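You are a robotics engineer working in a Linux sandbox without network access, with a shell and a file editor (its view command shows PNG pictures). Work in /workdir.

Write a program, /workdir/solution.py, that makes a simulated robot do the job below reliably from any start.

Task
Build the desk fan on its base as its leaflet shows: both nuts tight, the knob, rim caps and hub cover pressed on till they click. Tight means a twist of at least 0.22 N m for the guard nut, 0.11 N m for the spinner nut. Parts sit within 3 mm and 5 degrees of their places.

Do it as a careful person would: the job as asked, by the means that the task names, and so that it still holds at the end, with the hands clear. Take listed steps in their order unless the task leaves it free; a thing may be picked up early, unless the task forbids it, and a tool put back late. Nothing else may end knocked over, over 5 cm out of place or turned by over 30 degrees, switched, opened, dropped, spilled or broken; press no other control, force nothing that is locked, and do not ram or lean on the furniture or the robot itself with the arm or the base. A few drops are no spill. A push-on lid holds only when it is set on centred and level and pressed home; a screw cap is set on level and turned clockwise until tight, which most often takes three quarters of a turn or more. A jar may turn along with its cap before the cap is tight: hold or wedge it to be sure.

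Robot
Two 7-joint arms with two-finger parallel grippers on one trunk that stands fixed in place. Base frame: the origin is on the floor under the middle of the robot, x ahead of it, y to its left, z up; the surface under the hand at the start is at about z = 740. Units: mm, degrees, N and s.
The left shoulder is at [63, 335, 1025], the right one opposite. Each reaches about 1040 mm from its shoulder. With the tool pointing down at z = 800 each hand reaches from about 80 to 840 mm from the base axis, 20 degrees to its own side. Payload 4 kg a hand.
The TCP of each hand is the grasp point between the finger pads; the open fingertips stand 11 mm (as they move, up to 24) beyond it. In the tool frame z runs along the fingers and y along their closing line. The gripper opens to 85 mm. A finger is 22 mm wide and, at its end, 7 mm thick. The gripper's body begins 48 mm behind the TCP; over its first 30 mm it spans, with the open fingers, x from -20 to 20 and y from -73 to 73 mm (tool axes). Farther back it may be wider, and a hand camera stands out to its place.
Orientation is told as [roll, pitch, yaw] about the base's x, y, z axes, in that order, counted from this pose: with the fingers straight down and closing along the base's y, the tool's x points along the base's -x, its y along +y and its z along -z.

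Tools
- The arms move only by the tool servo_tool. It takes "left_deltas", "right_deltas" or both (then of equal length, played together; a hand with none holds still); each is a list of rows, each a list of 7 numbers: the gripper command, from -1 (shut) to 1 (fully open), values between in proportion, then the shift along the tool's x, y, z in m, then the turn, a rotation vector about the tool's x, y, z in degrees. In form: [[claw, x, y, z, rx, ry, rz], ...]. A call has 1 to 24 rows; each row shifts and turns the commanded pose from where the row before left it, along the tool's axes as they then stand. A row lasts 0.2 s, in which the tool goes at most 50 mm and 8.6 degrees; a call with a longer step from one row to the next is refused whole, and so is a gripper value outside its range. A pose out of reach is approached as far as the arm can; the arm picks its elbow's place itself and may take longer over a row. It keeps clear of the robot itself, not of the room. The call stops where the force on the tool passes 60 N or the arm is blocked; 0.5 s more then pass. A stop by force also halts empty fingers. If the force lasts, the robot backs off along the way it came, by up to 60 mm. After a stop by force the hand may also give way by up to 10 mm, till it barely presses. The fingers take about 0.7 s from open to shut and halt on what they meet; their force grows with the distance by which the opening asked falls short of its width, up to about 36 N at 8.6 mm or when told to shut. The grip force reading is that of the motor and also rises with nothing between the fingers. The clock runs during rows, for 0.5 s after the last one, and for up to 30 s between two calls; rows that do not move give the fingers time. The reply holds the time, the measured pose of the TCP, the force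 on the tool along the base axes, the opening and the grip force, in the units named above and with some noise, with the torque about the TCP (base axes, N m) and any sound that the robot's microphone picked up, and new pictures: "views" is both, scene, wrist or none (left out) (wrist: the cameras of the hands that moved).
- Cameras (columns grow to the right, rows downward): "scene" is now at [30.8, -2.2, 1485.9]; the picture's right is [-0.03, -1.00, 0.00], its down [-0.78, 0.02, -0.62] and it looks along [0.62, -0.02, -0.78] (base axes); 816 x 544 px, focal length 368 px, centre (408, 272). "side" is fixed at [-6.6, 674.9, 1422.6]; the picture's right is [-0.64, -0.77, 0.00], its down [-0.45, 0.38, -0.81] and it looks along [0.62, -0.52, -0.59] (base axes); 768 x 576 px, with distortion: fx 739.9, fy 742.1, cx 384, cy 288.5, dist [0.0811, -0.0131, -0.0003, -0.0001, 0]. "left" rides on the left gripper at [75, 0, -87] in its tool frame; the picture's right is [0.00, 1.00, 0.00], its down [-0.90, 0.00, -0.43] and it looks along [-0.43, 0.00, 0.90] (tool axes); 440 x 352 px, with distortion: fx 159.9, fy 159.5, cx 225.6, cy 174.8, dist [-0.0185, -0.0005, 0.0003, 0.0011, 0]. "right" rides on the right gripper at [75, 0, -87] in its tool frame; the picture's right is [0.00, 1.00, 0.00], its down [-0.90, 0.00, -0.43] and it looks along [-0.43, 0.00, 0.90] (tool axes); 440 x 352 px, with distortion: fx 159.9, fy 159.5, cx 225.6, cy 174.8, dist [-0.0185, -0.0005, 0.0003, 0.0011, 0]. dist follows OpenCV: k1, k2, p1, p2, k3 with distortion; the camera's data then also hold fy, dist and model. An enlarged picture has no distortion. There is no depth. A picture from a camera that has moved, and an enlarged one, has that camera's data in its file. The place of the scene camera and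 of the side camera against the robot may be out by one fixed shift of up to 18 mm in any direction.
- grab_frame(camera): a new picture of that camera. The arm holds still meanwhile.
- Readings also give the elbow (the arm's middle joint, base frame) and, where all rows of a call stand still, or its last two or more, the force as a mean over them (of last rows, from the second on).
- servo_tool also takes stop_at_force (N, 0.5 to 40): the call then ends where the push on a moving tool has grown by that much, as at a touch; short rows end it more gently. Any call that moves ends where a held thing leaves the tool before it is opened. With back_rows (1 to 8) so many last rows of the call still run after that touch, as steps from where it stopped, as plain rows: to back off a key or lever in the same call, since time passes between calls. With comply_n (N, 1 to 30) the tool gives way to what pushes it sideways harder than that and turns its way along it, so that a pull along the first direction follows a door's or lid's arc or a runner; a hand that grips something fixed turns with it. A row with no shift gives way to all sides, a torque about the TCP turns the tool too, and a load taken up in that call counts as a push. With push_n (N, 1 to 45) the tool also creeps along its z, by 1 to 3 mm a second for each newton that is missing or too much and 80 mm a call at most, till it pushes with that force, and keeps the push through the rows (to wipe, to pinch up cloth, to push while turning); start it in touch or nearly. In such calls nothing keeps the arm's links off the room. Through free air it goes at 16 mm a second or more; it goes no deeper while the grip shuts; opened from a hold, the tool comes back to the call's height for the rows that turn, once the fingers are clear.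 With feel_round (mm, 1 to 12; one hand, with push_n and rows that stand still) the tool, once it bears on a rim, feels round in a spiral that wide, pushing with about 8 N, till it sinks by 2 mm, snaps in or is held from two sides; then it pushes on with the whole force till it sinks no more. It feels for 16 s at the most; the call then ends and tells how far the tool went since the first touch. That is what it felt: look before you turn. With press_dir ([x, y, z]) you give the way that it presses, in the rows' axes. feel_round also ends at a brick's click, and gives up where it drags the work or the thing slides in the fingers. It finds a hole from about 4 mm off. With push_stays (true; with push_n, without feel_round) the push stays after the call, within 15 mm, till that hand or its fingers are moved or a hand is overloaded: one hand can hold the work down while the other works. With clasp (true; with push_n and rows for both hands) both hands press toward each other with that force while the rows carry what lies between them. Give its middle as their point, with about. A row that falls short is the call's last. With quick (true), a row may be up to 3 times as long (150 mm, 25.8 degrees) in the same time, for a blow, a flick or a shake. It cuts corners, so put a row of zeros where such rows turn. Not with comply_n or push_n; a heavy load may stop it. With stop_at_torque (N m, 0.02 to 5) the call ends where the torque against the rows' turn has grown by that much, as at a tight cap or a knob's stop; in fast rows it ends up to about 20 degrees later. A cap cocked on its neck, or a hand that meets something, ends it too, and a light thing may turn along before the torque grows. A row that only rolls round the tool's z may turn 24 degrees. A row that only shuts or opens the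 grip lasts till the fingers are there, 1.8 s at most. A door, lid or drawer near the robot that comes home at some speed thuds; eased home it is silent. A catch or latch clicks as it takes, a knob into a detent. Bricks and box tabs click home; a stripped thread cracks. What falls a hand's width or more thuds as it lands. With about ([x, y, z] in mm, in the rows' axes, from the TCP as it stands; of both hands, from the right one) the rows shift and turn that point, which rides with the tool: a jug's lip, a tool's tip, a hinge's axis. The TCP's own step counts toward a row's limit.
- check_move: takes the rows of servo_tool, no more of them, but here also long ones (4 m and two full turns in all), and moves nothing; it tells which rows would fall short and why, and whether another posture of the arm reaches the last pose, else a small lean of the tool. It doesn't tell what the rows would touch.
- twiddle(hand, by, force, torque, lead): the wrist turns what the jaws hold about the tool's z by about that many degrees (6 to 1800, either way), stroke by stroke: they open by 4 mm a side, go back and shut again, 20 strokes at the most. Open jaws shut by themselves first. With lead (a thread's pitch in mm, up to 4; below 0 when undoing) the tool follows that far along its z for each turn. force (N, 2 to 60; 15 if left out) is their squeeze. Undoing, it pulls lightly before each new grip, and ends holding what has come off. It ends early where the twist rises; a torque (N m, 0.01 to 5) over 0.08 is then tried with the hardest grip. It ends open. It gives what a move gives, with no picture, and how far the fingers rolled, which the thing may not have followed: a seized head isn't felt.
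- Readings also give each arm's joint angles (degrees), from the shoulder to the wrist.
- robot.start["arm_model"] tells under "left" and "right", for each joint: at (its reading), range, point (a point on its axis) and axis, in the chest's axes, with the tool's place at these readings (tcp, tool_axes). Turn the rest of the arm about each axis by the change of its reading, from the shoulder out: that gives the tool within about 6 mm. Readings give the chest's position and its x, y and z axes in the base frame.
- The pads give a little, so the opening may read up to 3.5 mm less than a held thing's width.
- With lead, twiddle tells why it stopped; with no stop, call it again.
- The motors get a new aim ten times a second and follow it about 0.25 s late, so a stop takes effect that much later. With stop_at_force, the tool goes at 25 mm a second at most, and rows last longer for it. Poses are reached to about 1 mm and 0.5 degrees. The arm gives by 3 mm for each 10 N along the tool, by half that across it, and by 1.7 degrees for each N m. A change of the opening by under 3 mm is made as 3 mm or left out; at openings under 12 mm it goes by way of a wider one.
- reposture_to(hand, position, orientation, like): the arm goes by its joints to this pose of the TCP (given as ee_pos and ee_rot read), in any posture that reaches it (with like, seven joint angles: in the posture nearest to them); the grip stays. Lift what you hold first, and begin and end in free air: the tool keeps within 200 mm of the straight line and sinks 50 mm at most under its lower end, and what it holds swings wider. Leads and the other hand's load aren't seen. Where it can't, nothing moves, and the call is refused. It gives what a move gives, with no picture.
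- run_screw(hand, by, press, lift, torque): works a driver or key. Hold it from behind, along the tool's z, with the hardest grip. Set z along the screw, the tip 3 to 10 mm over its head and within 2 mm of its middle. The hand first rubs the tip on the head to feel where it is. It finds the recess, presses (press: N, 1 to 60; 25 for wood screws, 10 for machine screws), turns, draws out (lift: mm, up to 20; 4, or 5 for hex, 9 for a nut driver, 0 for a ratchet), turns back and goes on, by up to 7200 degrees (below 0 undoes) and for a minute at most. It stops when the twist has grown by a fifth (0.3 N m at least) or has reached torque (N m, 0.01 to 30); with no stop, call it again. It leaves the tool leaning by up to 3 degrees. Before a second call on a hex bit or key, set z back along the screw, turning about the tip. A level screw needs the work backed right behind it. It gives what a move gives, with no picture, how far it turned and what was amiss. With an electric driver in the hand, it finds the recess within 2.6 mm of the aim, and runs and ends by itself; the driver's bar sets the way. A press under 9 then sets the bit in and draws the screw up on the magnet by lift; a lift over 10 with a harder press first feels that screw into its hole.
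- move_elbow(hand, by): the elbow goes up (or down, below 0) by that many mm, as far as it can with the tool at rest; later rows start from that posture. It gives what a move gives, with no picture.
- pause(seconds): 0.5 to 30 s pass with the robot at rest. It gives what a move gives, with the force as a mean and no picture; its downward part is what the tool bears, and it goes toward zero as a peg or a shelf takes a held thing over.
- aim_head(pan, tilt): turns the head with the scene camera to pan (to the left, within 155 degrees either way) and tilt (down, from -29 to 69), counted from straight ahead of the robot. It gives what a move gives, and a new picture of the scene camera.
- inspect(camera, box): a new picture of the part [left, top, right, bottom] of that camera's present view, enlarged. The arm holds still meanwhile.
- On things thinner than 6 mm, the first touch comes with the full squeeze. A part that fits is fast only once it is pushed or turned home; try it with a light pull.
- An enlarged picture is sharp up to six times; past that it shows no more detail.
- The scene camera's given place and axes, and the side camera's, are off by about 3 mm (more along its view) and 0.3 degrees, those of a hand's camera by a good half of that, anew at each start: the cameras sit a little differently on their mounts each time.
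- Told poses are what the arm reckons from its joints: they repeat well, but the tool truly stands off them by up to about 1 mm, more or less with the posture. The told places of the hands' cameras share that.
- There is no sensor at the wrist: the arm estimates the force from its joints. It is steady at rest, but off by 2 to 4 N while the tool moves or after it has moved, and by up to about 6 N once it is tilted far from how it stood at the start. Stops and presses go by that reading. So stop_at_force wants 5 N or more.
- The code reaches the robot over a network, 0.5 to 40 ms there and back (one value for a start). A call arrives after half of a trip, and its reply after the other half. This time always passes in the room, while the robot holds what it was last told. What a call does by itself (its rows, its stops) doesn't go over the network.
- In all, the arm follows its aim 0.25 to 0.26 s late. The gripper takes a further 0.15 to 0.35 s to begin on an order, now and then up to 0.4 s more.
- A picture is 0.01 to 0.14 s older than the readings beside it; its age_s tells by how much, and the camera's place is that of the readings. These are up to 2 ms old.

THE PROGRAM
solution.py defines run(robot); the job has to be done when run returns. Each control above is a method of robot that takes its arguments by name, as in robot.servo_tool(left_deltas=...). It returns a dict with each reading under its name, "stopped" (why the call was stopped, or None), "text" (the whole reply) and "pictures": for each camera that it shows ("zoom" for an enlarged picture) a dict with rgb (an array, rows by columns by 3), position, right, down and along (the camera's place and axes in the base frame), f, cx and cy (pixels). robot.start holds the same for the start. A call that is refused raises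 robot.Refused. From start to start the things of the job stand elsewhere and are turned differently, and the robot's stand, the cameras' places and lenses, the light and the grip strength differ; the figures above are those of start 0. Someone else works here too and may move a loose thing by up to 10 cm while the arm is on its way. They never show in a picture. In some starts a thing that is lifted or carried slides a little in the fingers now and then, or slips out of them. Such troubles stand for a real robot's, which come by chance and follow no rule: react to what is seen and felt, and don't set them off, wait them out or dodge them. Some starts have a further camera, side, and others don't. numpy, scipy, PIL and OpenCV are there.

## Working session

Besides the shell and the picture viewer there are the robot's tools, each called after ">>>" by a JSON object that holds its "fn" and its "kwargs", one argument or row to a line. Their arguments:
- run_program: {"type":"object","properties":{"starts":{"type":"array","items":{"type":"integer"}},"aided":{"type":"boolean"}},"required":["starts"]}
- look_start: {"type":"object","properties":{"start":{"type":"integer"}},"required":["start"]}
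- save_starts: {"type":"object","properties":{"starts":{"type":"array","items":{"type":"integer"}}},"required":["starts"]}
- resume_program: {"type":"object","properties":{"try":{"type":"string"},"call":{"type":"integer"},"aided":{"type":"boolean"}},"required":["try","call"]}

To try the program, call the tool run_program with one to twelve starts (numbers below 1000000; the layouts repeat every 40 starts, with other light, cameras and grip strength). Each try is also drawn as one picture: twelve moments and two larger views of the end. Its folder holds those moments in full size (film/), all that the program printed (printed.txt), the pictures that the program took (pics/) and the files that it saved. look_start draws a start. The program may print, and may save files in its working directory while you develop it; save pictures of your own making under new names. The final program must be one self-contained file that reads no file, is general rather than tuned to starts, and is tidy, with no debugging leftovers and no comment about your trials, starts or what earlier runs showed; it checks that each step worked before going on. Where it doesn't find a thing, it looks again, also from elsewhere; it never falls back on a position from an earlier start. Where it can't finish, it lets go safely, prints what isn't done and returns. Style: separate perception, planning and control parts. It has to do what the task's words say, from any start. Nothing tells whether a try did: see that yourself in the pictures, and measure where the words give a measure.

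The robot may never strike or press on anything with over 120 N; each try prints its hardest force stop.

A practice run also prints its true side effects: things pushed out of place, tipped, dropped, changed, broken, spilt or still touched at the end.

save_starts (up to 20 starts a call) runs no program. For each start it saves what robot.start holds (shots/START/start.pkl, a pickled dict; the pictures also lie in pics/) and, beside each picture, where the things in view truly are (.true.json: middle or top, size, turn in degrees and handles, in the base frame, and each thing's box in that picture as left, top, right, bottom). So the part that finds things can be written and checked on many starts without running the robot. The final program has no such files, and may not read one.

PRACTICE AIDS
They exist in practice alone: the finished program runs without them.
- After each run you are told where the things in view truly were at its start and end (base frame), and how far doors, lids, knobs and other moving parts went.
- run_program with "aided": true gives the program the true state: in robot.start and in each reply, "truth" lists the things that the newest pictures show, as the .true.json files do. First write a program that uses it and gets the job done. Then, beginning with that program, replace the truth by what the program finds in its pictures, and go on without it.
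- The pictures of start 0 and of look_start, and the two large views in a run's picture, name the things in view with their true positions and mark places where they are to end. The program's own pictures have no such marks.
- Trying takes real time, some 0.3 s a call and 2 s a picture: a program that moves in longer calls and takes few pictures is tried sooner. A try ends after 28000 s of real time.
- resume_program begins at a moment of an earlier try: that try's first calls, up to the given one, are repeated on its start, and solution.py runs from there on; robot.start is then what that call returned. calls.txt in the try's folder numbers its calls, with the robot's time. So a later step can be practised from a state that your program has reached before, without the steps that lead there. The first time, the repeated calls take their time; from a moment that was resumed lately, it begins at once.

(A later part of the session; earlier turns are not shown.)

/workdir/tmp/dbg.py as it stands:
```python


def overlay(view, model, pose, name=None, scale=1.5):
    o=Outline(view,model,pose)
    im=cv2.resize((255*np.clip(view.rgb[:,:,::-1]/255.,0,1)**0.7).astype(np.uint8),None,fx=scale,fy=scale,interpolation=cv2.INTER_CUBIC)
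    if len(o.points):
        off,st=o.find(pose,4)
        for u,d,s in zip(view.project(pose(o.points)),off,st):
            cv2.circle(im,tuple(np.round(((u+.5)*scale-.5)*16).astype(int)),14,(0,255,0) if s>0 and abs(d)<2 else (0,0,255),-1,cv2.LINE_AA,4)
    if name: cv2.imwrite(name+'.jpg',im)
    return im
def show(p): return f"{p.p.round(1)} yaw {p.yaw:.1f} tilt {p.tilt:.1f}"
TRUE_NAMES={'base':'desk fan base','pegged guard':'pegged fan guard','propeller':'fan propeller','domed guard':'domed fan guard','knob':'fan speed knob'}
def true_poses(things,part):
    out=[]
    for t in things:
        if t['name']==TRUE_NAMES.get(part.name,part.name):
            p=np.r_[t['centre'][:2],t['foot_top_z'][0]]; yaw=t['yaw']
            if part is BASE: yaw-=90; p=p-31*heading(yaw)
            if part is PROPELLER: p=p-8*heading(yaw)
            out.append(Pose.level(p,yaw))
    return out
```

```bash
cd /workdir && ls src tmp && cat mk.sh && wc -l src/* && cat src/a_head.py src/b_solids.py src/c_parts.py
```

```text
src:
a_head.py
b_solids.py
c_parts.py
d_fit.py
e_survey.py
f_plan.py
g_control.py

tmp:
base_lib.py
dbg.py
e1.py
e10.py
e11.py
e12.py
e13.py
e14.py
e15.py
e16.py
e17.py
e2.py
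e3.py
e4.py
e5.py
e6.py
e7.py
e8.py
e9.py
g1.py
g2.py
g3.py
g4.py
g5.py
geo.py
lay.py
ld.py
m.png
m2.png
mont.py
o_cap.png
o_gn.png
o_hub.png
o_knob.png
o_prop.png
o_sn.png
p1.pkl
p2.pkl
r1.py
r2.py
r3.py
r4.py
tri.py
x.py
#!/bin/bash
# mk.sh [test file]: concatenates the sources into solution.py
cd /workdir; if [ -n "$1" ]; then cat src/[a-y]_*.py tmp/dbg.py "$@" > solution.py; else cat src/[a-z]_*.py > solution.py; fi
python3 -m py_compile solution.py
   90 src/a_head.py
  124 src/b_solids.py
  106 src/c_parts.py
  204 src/d_fit.py
  187 src/e_survey.py
  258 src/f_plan.py
  224 src/g_control.py
 1193 total
"""Builds the desk fan on its base, in the order of its leaflet.

Layout: geometry helpers, the shapes of the parts, perception, planning,
control, and the job itself. Lengths are in mm, angles in degrees, forces in N.
"""
import cv2
import numpy as np
from scipy import ndimage
from scipy.spatial.transform import Rotation


# ============================================================================
# Geometry
# ============================================================================

UP = np.array([0.0, 0.0, 1.0])
FINGERS_DOWN = np.diag([-1.0, 1.0, -1.0])


def unit(v):
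    v = np.asarray(v, float)
    return v / np.maximum(np.linalg.norm(v, axis=-1, keepdims=True), 1e-9)


def turn(rotvec):
    return Rotation.from_rotvec(np.asarray(rotvec, float), degrees=True).as_matrix()


def rotvec_of(matrix):
    return Rotation.from_matrix(matrix).as_rotvec(degrees=True)


def wrap(angle, period=360.0):
    return (angle + period / 2) % period - period / 2


def heading(angle):
    return np.array([np.cos(np.radians(angle)), np.sin(np.radians(angle)), 0.0])


def bearing(v):
    return float(np.degrees(np.arctan2(v[1], v[0])))


class Pose:
    """A rigid placement: rotation R, then shift p."""

    def __init__(self, p=(0, 0, 0), R=None):
        self.p = np.array(p, float)
        self.R = np.eye(3) if R is None else np.array(R, float)

    @staticmethod
    def level(p, yaw=0.0):
        return Pose(p, turn(UP * yaw))

    def __matmul__(self, other):
        return Pose(self.p + self.R @ other.p, self.R @ other.R)

    def __call__(self, points):
        return np.asarray(points, float) @ self.R.T + self.p

    def inverse(self):
        return Pose(-self.R.T @ self.p, self.R.T)

    def shifted(self, shift):
        return Pose(self.p + shift, self.R)

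    def nudged(self, step):
        """Shifted by step[:3] and turned about its own origin by step[3:]."""
        return Pose(self.p + step[:3], turn(step[3:]) @ self.R)

    @property
    def yaw(self):
        return bearing(self.R[:, 0])

    @property
    def tilt(self):
        return float(np.degrees(np.arccos(np.clip(self.R[2, 2], -1, 1))))


def tool_pose(point, yaw, lean=0.0):
    """Fingers down, turned by yaw, then leant about their closing line."""
    return Pose(point, turn(UP * yaw) @ turn([0, lean, 0]) @ FINGERS_DOWN)


def yaw_and_tilt(tool):
    """Splits the tool's attitude into a yaw and a following turn about a level axis."""
    axis = np.cross(-UP, tool.R[:, 2])
    tilt = unit(axis) * np.degrees(np.arctan2(np.linalg.norm(axis), -tool.R[2, 2]))
    return bearing((turn(-tilt) @ tool.R @ FINGERS_DOWN)[:, 0]), tilt


# ============================================================================
# Shapes. A part is a list of solids in its own frame, z up from its foot.
# A solid gives its outline (points, tangents, outward hints, edge rounding)
# and the distance at which rays enter it.
# ============================================================================

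NOTHING, WHITE, NAVY, AZURE, ORANGE, STEEL, HAND = range(7)


def _slab(start, rays, low, high):
    """The stretch of each ray in which one coordinate lies between two bounds."""
    rays = np.where(np.abs(rays) < 1e-9, 1e-9, rays)
    a, b = (low - start) / rays, (high - start) / rays
    return np.minimum(a, b), np.maximum(a, b)


def _within_radius(start, rays, radius):
    """The stretch of each ray that lies within a radius of the z axis."""
    a = np.maximum((rays[:, :2] ** 2).sum(1), 1e-12)
    b = rays[:, :2] @ start[:2]
    square = b * b - a * (start[:2] @ start[:2] - radius ** 2)
    root = np.sqrt(np.maximum(square, 0))
    return (np.where(square > 0, (-b - root) / a, np.inf),
            np.where(square > 0, (-b + root) / a, -np.inf))


def _ring(radius, spacing):
    count = int(max(12, 2 * np.pi * radius / spacing))
    angles = np.arange(count) * 2 * np.pi / count
    outward = np.stack([np.cos(angles), np.sin(angles), 0 * angles], 1)
    return outward, np.cross(UP, outward)


def _line(a, b, outward, rounding, spacing):
    count = int(max(2, np.linalg.norm(b - a) / spacing))
    points = a + np.outer((np.arange(count) + 0.5) / count, b - a)
    return points, np.tile(unit(b - a), (count, 1)), np.tile(outward, (count, 1)), rounding


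class Tube:
    """An upright cylinder, with a bore if it has one."""

    def __init__(self, tone, radius, z0, z1, bore=0.0, at=(0, 0), rounding=0.0, sharp=True):
        self.tone, self.radius, self.z0, self.z1 = tone, radius, z0, z1
        self.bore, self.rounding, self.sharp = bore, rounding, sharp
        self.at = np.array([at[0], at[1], 0.0])

    def outline(self, eye, spacing):
        b = self.rounding
        for z, side in ((self.z1 - b, 1), (self.z0 + b, -1)):
            out, along = _ring(self.radius, spacing)
            yield self.at + out * (self.radius - b) + UP * z, along, out + side * UP, b
        if self.bore:
            for z, side in ((self.z1, 1), (self.z0, -1)):
                out, along = _ring(self.bore, spacing)
                yield self.at + out * self.bore + UP * z, along, side * UP - out, 0.0
        to_eye = eye - self.at
        reach = np.hypot(*to_eye[:2])
        if reach > self.radius:
            for side in (1, -1):
                out = heading(bearing(to_eye) + side * np.degrees(np.arccos(self.radius / reach)))
                foot = self.at + out * self.radius
                yield _line(foot + UP * (self.z0 + b), foot + UP * (self.z1 - b), out, 0.0, spacing)

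    def hit(self, eye, rays):
        start = eye - self.at
        z_in, z_out = _slab(start[2], rays[:, 2], self.z0, self.z1)
        r_in, r_out = _within_radius(start, rays, self.radius)
        near, far = np.maximum(z_in, r_in), np.minimum(z_out, r_out)
        if self.bore:
            b_in, b_out = _within_radius(start, rays, self.bore)
            near = np.where((b_in < near) & (near < b_out), b_out, near)
        return np.where((near < far) & (far > 0), near, np.inf)


class Block:
    """An upright box, turned by yaw."""

    def __init__(self, tone, half, z0, z1, at=(0, 0), yaw=0.0, rounding=0.0, sharp=True):
        self.tone, self.rounding, self.sharp = tone, rounding, sharp
        self.half = np.array([half[0], half[1], (z1 - z0) / 2])
        self.pose = Pose.level([at[0], at[1], (z0 + z1) / 2], yaw)

    def outline(self, eye, spacing):
        half = self.half - self.rounding
        for axis in (0, 1):
            along = np.eye(3)[axis] * half[axis]
            for side in (1, -1):
                for level in (1, -1):
                    out = np.eye(3)[1 - axis] * side + UP * level
                    yield _line(self.pose(out * half - along), self.pose(out * half + along),
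                                self.pose.R @ out, self.rounding, spacing)

    def hit(self, eye, rays):
        near, far = _slab(self.pose.inverse()(eye), rays @ self.pose.R, -self.half, self.half)
        near, far = near.max(1), far.min(1)
        return np.where((near < far) & (far > 0), near, np.inf)


class Wire:
    """A level ring of round wire."""

    def __init__(self, tone, radius, z, gauge):
        self.tone, self.radius, self.z, self.gauge, self.sharp = tone, radius, z, gauge, True
        self.hit = Tube(tone, radius + gauge, z - gauge / 2, z + gauge / 2, radius - gauge).hit

    def outline(self, eye, spacing):
        out, along = _ring(self.radius, spacing)
        for side in (1, -1):
            yield out * self.radius + UP * self.z, along, out * side, self.gauge


def first_hit(eye, rays, things):
    """Distance to, and tone of, the nearest solid along each ray. things: (solids, pose) pairs."""
    depth, tone = np.full(len(rays), np.inf), np.full(len(rays), NOTHING)
    for solids, pose in things:
        start, local = pose.inverse()(eye), rays @ pose.R
        for solid in solids:
            distance = solid.hit(start, local)
            nearer = distance < depth
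            depth[nearer], tone[nearer] = distance[nearer], solid.tone
    return depth, tone


class Part:
    """What is known of a part.

    solids: its shape. veil: the space that its fine wires fill. marks: rings by which it is
    spotted from afar (tone, height, inner and outer radius, the share of that tone that rules
    the part out, the share that suits it). period: it looks the same after this turn, 0 if round.
    width: the opening that holds it. tips: the height of the fingertips over its foot.
    holds: where on it the fingers can close; on its axis if None.
    """

    def __init__(self, name, solids, marks, radius, height, width, tips=2.5, period=0.0,
                 veil=(), holds=None):
        self.name, self.solids, self.marks = name, solids, marks
        self.cover = list(solids) + list(veil)
        self.radius, self.height, self.period = radius, height, period
        self.width, self.tips, self.holds = width, tips, holds

    def bounds(self, pose, margin=6.0):
        """Points round the part, to frame a picture."""
        return pose([heading(angle) * (self.radius + margin) + UP * z
                     for angle in range(0, 360, 30) for z in (0, self.height)])


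def _plug(name, tone, radius, height, width, bore=0.0, rounding=1.2):
    outside = (radius + 3, radius + 7, 0.8, 0.35)
    marks = [(tone, height, max(bore + 2, radius - 7), radius - 1.5, 0.45, 0.9),
             (tone, height, *outside), (tone, 0, *outside),
             (tone, height, 0, bore - 5, 0.9, 0.3) if bore else (tone, 2, 0, radius - 3, 0.45, 0.9)]
    solids = [Tube(tone, radius, 0, height, bore, rounding=rounding)]
    return Part(name, solids, marks, radius, height, width)


def _veil(radius, z):
    return Tube(NOTHING, radius, z, z + 0.5, sharp=False)


PEG_CIRCLE = 90.0
PEG_ANGLES = (45, 135, 225, 315)
SPINDLE = np.array([105.4, 0.0, 0.0])
PLATE_CORNERS = [(x, y) for x in (-35.3, 97.7) for y in (-31.5, 31.5)]

BASE = Part(
    "base",
    [Block(WHITE, (96.5, 31.5), 0, 28.2, at=(31.2, 0), rounding=1.5),
     Block(WHITE, (66.5, 61.5), 0, 28.2, at=(31.2, 0), rounding=1.5),
     *[Tube(WHITE, 30, 0, 28.2, at=corner, rounding=1.5) for corner in PLATE_CORNERS],
     Tube(STEEL, 3, 28, 38.5, at=SPINDLE, rounding=2),
     Tube(WHITE, 32.6, 45, 100.3, rounding=2),
     Block(WHITE, (15, 5), 28, 86, at=(0, 43), sharp=False),
     Block(WHITE, (15, 5), 28, 86, at=(0, -43), sharp=False),
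     Block(NAVY, (9, 52), 62, 80, sharp=False),
     Block(NAVY, (18.1, 18.1), 100, 101.8, rounding=0.3),
     Tube(NAVY, 13.75, 101.8, 117.6, rounding=1.5),
     Tube(STEEL, 6, 117.6, 121),
     Tube(STEEL, 3, 121, 156.5, rounding=1)],
    [(NAVY, 104, 0, 15, 0.3, 0.9), (WHITE, 100, 26, 31, 0.2, 0.9), (WHITE, 28, 48, 58, 0.2, 0.8)],
    radius=135, height=157, width=27.0, tips=105, period=360)

REAR_GUARD = Part(
    "pegged guard",
    [Tube(NAVY, 81.1, 18, 36, bore=77.9), Wire(NAVY, 47, 2.3, 1), Wire(NAVY, 64, 2.3, 1),
     *[Block(NAVY, (5.75, 30), 0, 4, at=heading(a) * 24.25, yaw=a) for a in (0, 90, 180, 270)],
     *[Block(NAVY, (9, 7.8), 30, 36, at=heading(a) * 89, yaw=a, rounding=0.5) for a in PEG_ANGLES],
     *[Tube(NAVY, 2.9, 36, 51.3, at=heading(a) * PEG_CIRCLE, rounding=2) for a in PEG_ANGLES]],
    [(NAVY, 27, 77, 82, 0.4, 1), (NAVY, 3, 26, 29, 0.3, 1), (NAVY, 36, 104, 112, 0.9, 0.3)],
    radius=98, height=52, width=4.7, tips=21, period=90, veil=[_veil(78, 0)],
    holds=[Pose.level(heading(a) * 79.4, a + side) for a in range(0, 360, 90) for side in (90, -90)])

DOME = Part(
    "domed guard",
    [Tube(WHITE, 81, 0, 16, bore=77.7), Wire(WHITE, 40, 33, 1), Wire(WHITE, 62, 33, 1),
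     Tube(WHITE, 21, 32, 34), Tube(WHITE, 14.2, 34, 47, rounding=0.5),
     *[Tube(WHITE, 9.4, 0, 6, 3.5, heading(a) * PEG_CIRCLE, 0.5) for a in PEG_ANGLES]],
    [(WHITE, 14, 77, 81, 0.3, 0.9), (WHITE, 47, 0, 12, 0.4, 1), (WHITE, 8, 106, 114, 0.7, 0.2)],
    radius=100, height=47, width=30.1, tips=36, period=90, veil=[_veil(78, 15), _veil(64, 31)])

PROPELLER = Part(
    "propeller",
    [Tube(AZURE, 18.9, 0, 26, bore=3.25, rounding=0.5), Tube(AZURE, 70, 1, 13, sharp=False)],
    [(AZURE, 26, 6, 17, 0.3, 1), (AZURE, 8, 40, 62, 0.15, 0.6), (AZURE, 8, 76, 100, 0.4, 0)],
    radius=70, height=26, width=38.1, tips=15.5)

KNOB = _plug("knob", NAVY, 13.9, 16, 27.6)
GUARD_NUT = _plug("guard nut", WHITE, 23.1, 12.6, 45.6, bore=14.4, rounding=0.5)
SPINNER = _plug("spinner nut", ORANGE, 12.9, 15, 25.7)
RIM_CAP = _plug("rim cap", ORANGE, 7.5, 15.2, 14.9)
HUB_COVER = _plug("hub cover", NAVY, 20.9, 17.1, 41.2)


def fingertip(opening):
    """How far the fingertips stand beyond the TCP."""
    return float(np.sqrt(57.0 ** 2 - ((opening - 11) / 2) ** 2) - 32.3)


def hand_solids(opening):
    """The gripper in the tool frame as its camera sees it, a little oversize."""
    tip, half = fingertip(opening), opening / 2
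    solids = [Block(HAND, (22, 45), -90, -44, sharp=False)]
    for side in (1, -1):
        solids += [
            Block(HAND, (12, 6), tip - 38, tip + 0.7, at=(0, side * (half + 5.3)), sharp=False),
            Block(HAND, (15, 12), tip - 45, tip - 14, at=(0, side * (half + 15)), sharp=False),
            Block(HAND, (21, 35), -80, tip - 40, at=(0, side * (half + 33)), sharp=False)]
    return solids
```

```bash
cd /workdir && cat src/d_fit.py src/e_survey.py
```

```text
# ============================================================================
# Perception, fine: fitting a part's outline to the edges in pictures
# ============================================================================

BLUENESS = np.array([0, 0, 1, 1, -1, 0, 0])      # sign of blue minus red, by tone


def camera_pose(picture):
    u, _, vt = np.linalg.svd(np.stack([picture[k] for k in ("right", "down", "along")], 1))
    return Pose(picture["position"], u @ vt)


class View:
    """An undistorted picture, its camera, and the robot's own parts that stand in it."""

    def __init__(self, picture, mount, gains, screens=()):
        self.picture, self.screens = picture, list(screens)
        self.told = camera_pose(picture)
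        self.pose = self.told @ mount
        self.f = picture["f"]
        self.centre = np.array([picture["cx"], picture["cy"]]) - 0.5
        self.rgb = cv2.GaussianBlur(picture["rgb"].astype(np.float32), (0, 0), 0.8)
        self.rgb *= np.float32(gains)
        self.size = np.array(self.rgb.shape[1::-1])
        self.cues = np.dstack([self.rgb.mean(2), self.rgb[..., 2] - self.rgb[..., 0]])

    def project(self, points):
        local = (points - self.pose.p) @ self.pose.R
        return local[..., :2] / np.maximum(local[..., 2:], 1.0) * self.f + self.centre

    def rays(self, pixels):
        flat = (pixels - self.centre) / self.f
        return unit(np.c_[flat, np.ones(len(flat))] @ self.pose.R.T)

    def shows(self, pixels, margin=0):
        return ((pixels >= margin) & (pixels < self.size - 1 - margin)).all(-1)

    def mm_per_pixel(self, point):
        return max((point - self.pose.p) @ self.pose.R[:, 2], 30.0) / self.f

    def sample(self, image, pixels):
        pixels = pixels.astype(np.float32)
        return cv2.remap(image, pixels[..., 0], pixels[..., 1], cv2.INTER_LINEAR,
                         borderMode=cv2.BORDER_REPLICATE)


class Model:
    """Parts that move as one, as (part, place in the model), and other parts near them."""

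    def __init__(self, members, near=()):
        self.members, self.near = list(members), list(near)

    @staticmethod
    def of(part, near=()):
        return Model([(part, Pose())], near)


def _visible_edges(view, solids, pose, screens, spacing):
    """Outline points that stand out in a view, their normals in it, and the sign of each step."""
    scale = view.mm_per_pixel(pose.p)
    eye = pose.inverse()(view.pose.p)
    points, outward = [], []
    for solid in solids:
        if solid.sharp:
            for p, along, out, rounding in solid.outline(eye, scale * spacing):
                across = unit(np.cross(along, p - eye))
                across *= np.where((across * out).sum(1) < 0, -1, 1)[:, None]
                points.append(p + rounding * across)
                outward.append(across)
    points, outward = np.concatenate(points), np.concatenate(outward)
    pixels = view.project(pose(points))
    inside = view.shows(pixels, 3)
    points, outward, pixels = points[inside], outward[inside], pixels[inside]
    normals = unit(view.project(pose(points + 0.1 * outward)) - pixels)

    sides = np.r_[pixels - 1.5 * normals, pixels + max(1.5, 0.7 / scale) * normals]
    depths, tones = first_hit(view.pose.p, view.rays(sides), [(solids, pose)] + screens)
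    inner_depth, outer_depth = depths.reshape(2, -1) - np.linalg.norm(points - eye, axis=1)
    inner, outer = tones.reshape(2, -1)
    seen = (np.abs(inner_depth) < 8) & (outer_depth > -2) & (inner != HAND) & (outer != HAND)
    stands_out = (outer_depth > 4) & ((inner != NAVY) | (outer != NAVY))
    keep = seen & ((inner != outer) | stands_out)
    return points[keep], normals[keep], np.sign(BLUENESS[outer] - BLUENESS[inner])[keep]


class Outline:
    """The edge points of a model that a view should show."""

    def __init__(self, view, model, pose, spacing=4.0):
        placed = [(part, pose @ local) for part, local in model.members] + model.near
        pieces = []
        for index, (part, local) in enumerate(model.members):
            screens = [(other.cover, at) for k, (other, at) in enumerate(placed) if k != index]
            points, normals, sign = _visible_edges(
                view, part.solids, pose @ local, screens + view.screens, spacing)
            pieces.append((local(points), normals, sign))
        self.view = view
        self.points, self.normals, self.sign = map(np.concatenate, zip(*pieces))

    def steps(self, spots, width):
        """The steps in brightness and in blueness across each edge at these pixels."""
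        across = width * self.normals[:, None]
        outer = self.view.sample(self.view.cues, spots + across)
        inner = self.view.sample(self.view.cues, spots - across)
        sign = self.sign[:, None]
        change = outer - inner
        step = np.where(sign != 0, sign * change[..., 1], 0.8 * np.abs(change[..., 0]))
        return step, (outer[..., 0] + inner[..., 0]) / 2 + 20

    def find(self, pose, reach):
        """Offsets to the nearest strong edges along the normals, and their strengths."""
        offsets = np.arange(-reach, reach + 0.01, 0.5)
        pixels = self.view.project(pose(self.points))
        step, level = self.steps(pixels[:, None] + offsets[:, None] * self.normals[:, None], 1.2)
        contrast = step / level.mean(1, keepdims=True)
        best = (contrast * (1 - 0.4 * (offsets / reach) ** 2)).argmax(1)
        best = np.clip(best, 1, len(offsets) - 2)
        a, b, c = (contrast[np.arange(len(best)), best + k] for k in (-1, 0, 1))
        found = (b > 0.045) & (b >= a - 0.02) & (b >= c - 0.02)
        fraction = np.clip(0.5 * (a - c) / np.minimum(a - 2 * b + c, -1e-6), -1, 1)
        return offsets[best] + 0.5 * fraction, np.where(found, np.minimum(b / 0.2, 1), 0)

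    def slopes(self, pose):
        """How each edge moves along its normal, in pixels, as its point moves in the room."""
        view = self.view
        local = (pose(self.points) - view.pose.p) @ view.pose.R
        flat = local[:, :2] / local[:, 2:]
        slope = np.c_[self.normals, -(self.normals * flat).sum(1)] * view.f / local[:, 2:]
        return slope @ view.pose.R.T

    def evidence(self, pose, reach):
        """Offsets and weights of the edges; a view counts as about 30 free points."""
        offsets, strength = self.find(pose, reach)
        weights = strength / (1 + (offsets / (0.4 * reach)) ** 2) ** 2
        return offsets, weights * min(1.0, 30 / max(weights.sum(), 1e-6)) / 0.5 ** 2


def slide_to_fit(view, model, pose, reach, turns=(0.0,)):
    """The best of many level shifts of up to reach, and of the given turns, of a pose."""
    scale = view.mm_per_pixel(pose.p)
    pitch = max(min(2.5 * scale, 2.0), reach / 12)
    steps = pitch * np.arange(-12, 13)
    shifts = np.array([(x, y, 0) for x in steps for y in steps if np.hypot(x, y) <= reach + pitch])
    best_score, best = -1.0, pose
    for angle in turns:
        turned = Pose(pose.p, pose.R @ turn(UP * angle))
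        outline = Outline(view, model, turned, spacing=8)
        if len(outline.points) >= 8:
            spots = view.project(turned(outline.points)[:, None] + shifts)
            step, level = outline.steps(spots, max(2.0, 0.7 * pitch / scale))
            scores = np.clip(step / level / 0.4, -0.5, 1).mean(0)
            if scores.max() > best_score:
                best_score, best = scores.max(), turned.shifted(shifts[scores.argmax()])
    return best


def fit_pose(views, model, pose, spread, reaches=(7, 5, 4, 3, 2.5, 2.5)):
    """Refines a pose; also gives the share of the outline that is found in place.

    spread: how far the pose may be off in x, y, z and about these axes.
    """
    start, stiffness = pose, 1 / np.square(spread)
    for index, reach in enumerate(reaches):
        if index % 2 == 0:
            outlines = [Outline(view, model, pose) for view in views]
            outlines = [outline for outline in outlines if len(outline.points) >= 8]
        if not outlines:
            return start, 0.0
        moved = np.r_[pose.p - start.p, rotvec_of(pose.R @ start.R.T)]
        matrix, vector = np.diag(stiffness), -stiffness * moved
        for outline in outlines:
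            offsets, weights = outline.evidence(pose, reach)
            slope = outline.slopes(pose)
            rows = np.c_[slope, np.radians(np.cross(outline.points @ pose.R.T, slope))]
            matrix += rows.T @ (rows * weights[:, None])
            vector += rows.T @ (weights * offsets)
        pose = pose.nudged(np.linalg.solve(matrix, vector))
    offsets, strength = np.concatenate([o.find(pose, 4) for o in outlines], axis=1)
    return pose, float(((np.abs(offsets) < 2) & (strength > 0)).mean())


def fit_mount(views, model, pose, reaches=(9, 7, 5, 4, 3, 2.5, 2.5)):
    """How a hand's camera truly sits, from views of one upright thing from several sides."""
    stiffness = 1 / np.square([50, 50, 0.1, 0.02, 0.02, 10, 1.5, 1.5, 2.0, 0.15, 0.15, 0.15])
    start, mount = pose, np.zeros(6)
    for reach in reaches:
        moved = np.r_[pose.p - start.p, rotvec_of(pose.R @ start.R.T), mount]
        matrix, vector = np.diag(stiffness), -stiffness * moved
        for view in views:
            view.pose = view.told @ Pose().nudged(mount)
            outline = Outline(view, model, pose)
            if not len(outline.points):
                continue
            offsets, weights = outline.evidence(pose, reach)
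            slope, points = outline.slopes(pose), pose(outline.points)
            rows = np.c_[slope, np.radians(np.cross(points - pose.p, slope)), -slope @ view.told.R,
                         -np.radians(np.cross(points - view.pose.p, slope)) @ view.told.R]
            matrix += 0.1 * rows.T @ (rows * weights[:, None])
            vector += 0.1 * rows.T @ (weights * offsets)
        step = np.linalg.solve(matrix, vector)
        pose, mount = pose.nudged(step[:6]), mount + step[6:]
    return Pose().nudged(mount), pose


# ============================================================================
# Perception, coarse: a plan of the table, and spotting parts on it by their tones
# ============================================================================

TABLE_Z, TRAY_Z, RIM_Z, CLUTTER_Z = 740.0, 744.0, 751.0, 1010.0
TABLE_TINT = np.array([1.02, 1.0, 0.905])
CELL = 2.0
PLAN = np.dstack(np.meshgrid(np.arange(160, 1060, CELL), np.arange(-700, 700, CELL), indexing="ij"))


def plan_points(z):
    return np.dstack([PLAN, np.full(PLAN.shape[:2], float(z))])


def plan_cells(points):
    cells = np.round((np.asarray(points)[..., :2] - PLAN[0, 0]) / CELL).astype(int)
    cells = np.clip(cells, 0, np.array(PLAN.shape[:2]) - 1)
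    return cells[..., 0], cells[..., 1]


def grown(mask, by):
    """A mask of the plan, wider by so many mm all round; narrower if below 0."""
    if by < 0:
        return ~grown(~mask, -by)
    return cv2.distanceTransform(np.uint8(~mask), cv2.DIST_L2, 5) * CELL <= by


def ramp(values, zero, one):
    return np.clip((values - zero) / (one - zero), 0, 1)


def colour_gains(view, points):
    """Gains that take a camera's colour cast out, from points that are mostly bare table."""
    pixels = view.project(points)
    pixels = np.round(pixels[view.shows(pixels)]).astype(int)
    if len(pixels) < 100:
        return np.ones(3)
    colours = view.picture["rgb"][pixels[:, 1], pixels[:, 0]].astype(float)
    order = np.argsort(colours.sum(1))
    table = np.median(colours[order[len(order) // 2:len(order) * 4 // 5]], axis=0) + 1
    return TABLE_TINT * table.mean() / table


def level_cut(view, z):
    """The picture laid out on the level z: log brightness, blueness, greenness, and what shows."""
    pixels = view.project(plan_points(z))
    red, green, blue = np.moveaxis(np.log(view.sample(view.rgb, pixels) + 6), 2, 0)
    return (red + green + blue) / 3, blue - red, green - (red + blue) / 2, view.shows(pixels)


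def daylight(light, bare):
    """The brightness that the bare table has, or would have, in each cell."""
    weight = np.float32(bare) + 1e-4
    small = [cv2.GaussianBlur(cv2.resize(m, None, fx=0.1, fy=0.1, interpolation=cv2.INTER_AREA),
                              (0, 0), 4) for m in (light * weight, weight)]
    return cv2.resize(small[0] / small[1], light.shape[::-1])


def _oblong(light, centre, size, angle):
    """The cells of a dark oblong, with its rough sides drawn in onto clear edges."""
    best_score, best = -np.inf, None
    rulers = [np.arange(-side / 2 - 10, side / 2 + 10) for side in size]
    for yaw in angle + np.arange(-4, 4.1, 0.5):
        axes = np.array([heading(yaw)[:2], heading(yaw + 90)[:2]])
        spots = (centre + np.dstack(np.meshgrid(*rulers, indexing="ij")) @ axes - PLAN[0, 0]) / CELL
        patch = cv2.remap(light, np.float32(spots[..., 1]), np.float32(spots[..., 0]),
                          cv2.INTER_LINEAR, borderMode=cv2.BORDER_REPLICATE)
        score, low, high = 0.0, [], []
        for ruler, lines in zip(rulers, (patch, patch.T)):
            rise = np.clip(lines[4:] - lines[:-4], -0.3, 0.3)[:, 30:-30].mean(1)
            rise *= 1 - 0.02 * np.clip(np.abs(ruler[2:-2]) - ruler[-40], 0, None)
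            low.append(ruler[2:52][rise[:50].argmin()])
            high.append(ruler[-52:-2][rise[-50:].argmax()])
            score += rise[-50:].max() - rise[:50].min()
        if score > best_score:
            best_score, best = score, (axes, low, high)
    axes, low, high = best
    local = (PLAN - centre) @ axes.T
    return ((local >= low) & (local <= high)).all(2)


class Table:
    """A plan of the table from an overview: bare top, trays, and the area where parts may lie."""

    def __init__(self, view):
        light, blue, _, shown = level_cut(view, TABLE_Z)
        self.bare = self._bare_top(light, blue, shown)
        self.floor = np.full(light.shape, TABLE_Z)
        trays = self._trays(view, daylight(light, self.bare))
        self.floor[grown(trays, 1)] = RIM_Z
        self.floor[grown(trays, -5)] = TRAY_Z
        self.trays = trays
        self.area = ndimage.binary_fill_holes(grown(grown(self.bare | trays, 90), -88))
        self.floor[~self.area] = CLUTTER_Z

    @staticmethod
    def _bare_top(light, blue, shown):
        """The largest even, table-coloured stretch."""
        smooth = cv2.GaussianBlur(light, (0, 0), 0.8)
        even = cv2.morphologyEx(smooth, cv2.MORPH_GRADIENT, np.ones((3, 3), np.uint8)) < 0.07
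        tinted = np.abs(cv2.GaussianBlur(blue, (0, 0), 2) + 0.12) < 0.09
        labels, count = ndimage.label(grown(even & tinted & shown, -4))
        if not count:
            return shown
        return grown(labels == np.bincount(labels[labels > 0]).argmax(), 6)

    @staticmethod
    def _trays(view, daylight_level):
        """Dark grey oblongs, taken where both their foot and their rim are dark in the picture."""
        (foot, blue, _, shown), rim = level_cut(view, TABLE_Z), level_cut(view, RIM_Z)[0]
        light = np.maximum(foot, rim) - daylight_level
        dark = shown & (light < -0.25) & (blue > -0.06) & (blue < 0.3)
        labels, count = ndimage.label(grown(grown(dark, -8), 8))
        trays = np.zeros(dark.shape, bool)
        for label in range(1, count + 1):
            spots = np.float32(PLAN[labels == label])
            if len(spots) * CELL ** 2 > 15000:
                centre, size, angle = cv2.minAreaRect(spots)
                if 200 < min(size) and max(size) < 450:
                    trays |= _oblong(light, np.array(centre), size, angle)
        return trays

    def height(self, points):
        return self.floor[plan_cells(points)]

    def ground(self, point):
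        """The height at which a thing stands here."""
        return TRAY_Z if self.trays[plan_cells(point)] else TABLE_Z

    def on_edge(self, part, point):
        """Whether a part here may lie across a tray's rim."""
        under = self.trays[plan_cells(point + [heading(a) * (part.radius - 8) * 0.9
                                               for a in range(0, 360, 20)])]
        return bool(under.any() and not under.all())


class Spotter:
    """Spots parts in one view of the table, by rings of their tones."""

    def __init__(self, view, table):
        self.view, self.table, self.cuts = view, table, {}
        light, _, _, shown = level_cut(view, TABLE_Z)
        self.daylight = daylight(light, table.bare & shown)

    def tone(self, tone, z):
        """How surely the picture shows this tone over each cell, at the level z."""
        if z not in self.cuts:
            self.cuts[z] = level_cut(self.view, z)
        light, blue, green, shown = self.cuts[z]
        light = light - self.daylight
        if tone == ORANGE:
            return shown * ramp(blue, -0.35, -0.65)
        if tone == WHITE:
            return shown * ramp(light, -0.05, 0.15) * ramp(np.abs(blue), 0.4, 0.25) \
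                * np.maximum(ramp(blue, -0.11, -0.07), ramp(light, 0.12, 0.25))
        cold = shown * ramp(blue, 0.15, 0.4)
        if tone == NAVY:
            return cold * ramp(green, 0.04, -0.03)
        return cold * ramp(green, -0.01, 0.05) * ramp(light, -0.75, -0.5)

    def scores(self, part):
        score = np.float32(self.table.area)
        for tone, z, inner, outer, worst, best in part.marks:
            steps = CELL * np.arange(-(outer // CELL), outer // CELL + 1)
            distance = np.hypot(*np.meshgrid(steps, steps))
            ring = np.float32((distance >= inner) & (distance <= outer))
            share = cv2.filter2D(np.float32(self.tone(tone, TRAY_Z + z)), -1, ring / ring.sum())
            score = score * ramp(share, worst, best) * (1 + 0.1 * np.sign(best - worst) * share)
        return score

    def spot(self, part, known, count=1):
        """Up to count places where the part seems to stand, best first, beside the known things."""
        score, found = self.scores(part), []
        screens = [(other.cover, pose) for other, pose in known] + self.view.screens
        eye = self.view.pose.p
        for _ in range(count + 12):
            cell = np.unravel_index(score.argmax(), score.shape)
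            if score[cell] < 0.3 or len(found) == count:
                break
            point = np.r_[PLAN[cell], self.table.ground(PLAN[cell])]
            sight = unit(point + UP * part.marks[0][1] - eye)
            if np.isinf(first_hit(eye, sight[None], screens)[0][0]):
                found.append((float(score[cell]), Pose(point)))
            score[np.linalg.norm(PLAN - PLAN[cell], axis=2) < min(1.8 * part.radius, 60)] = 0
        return found
```

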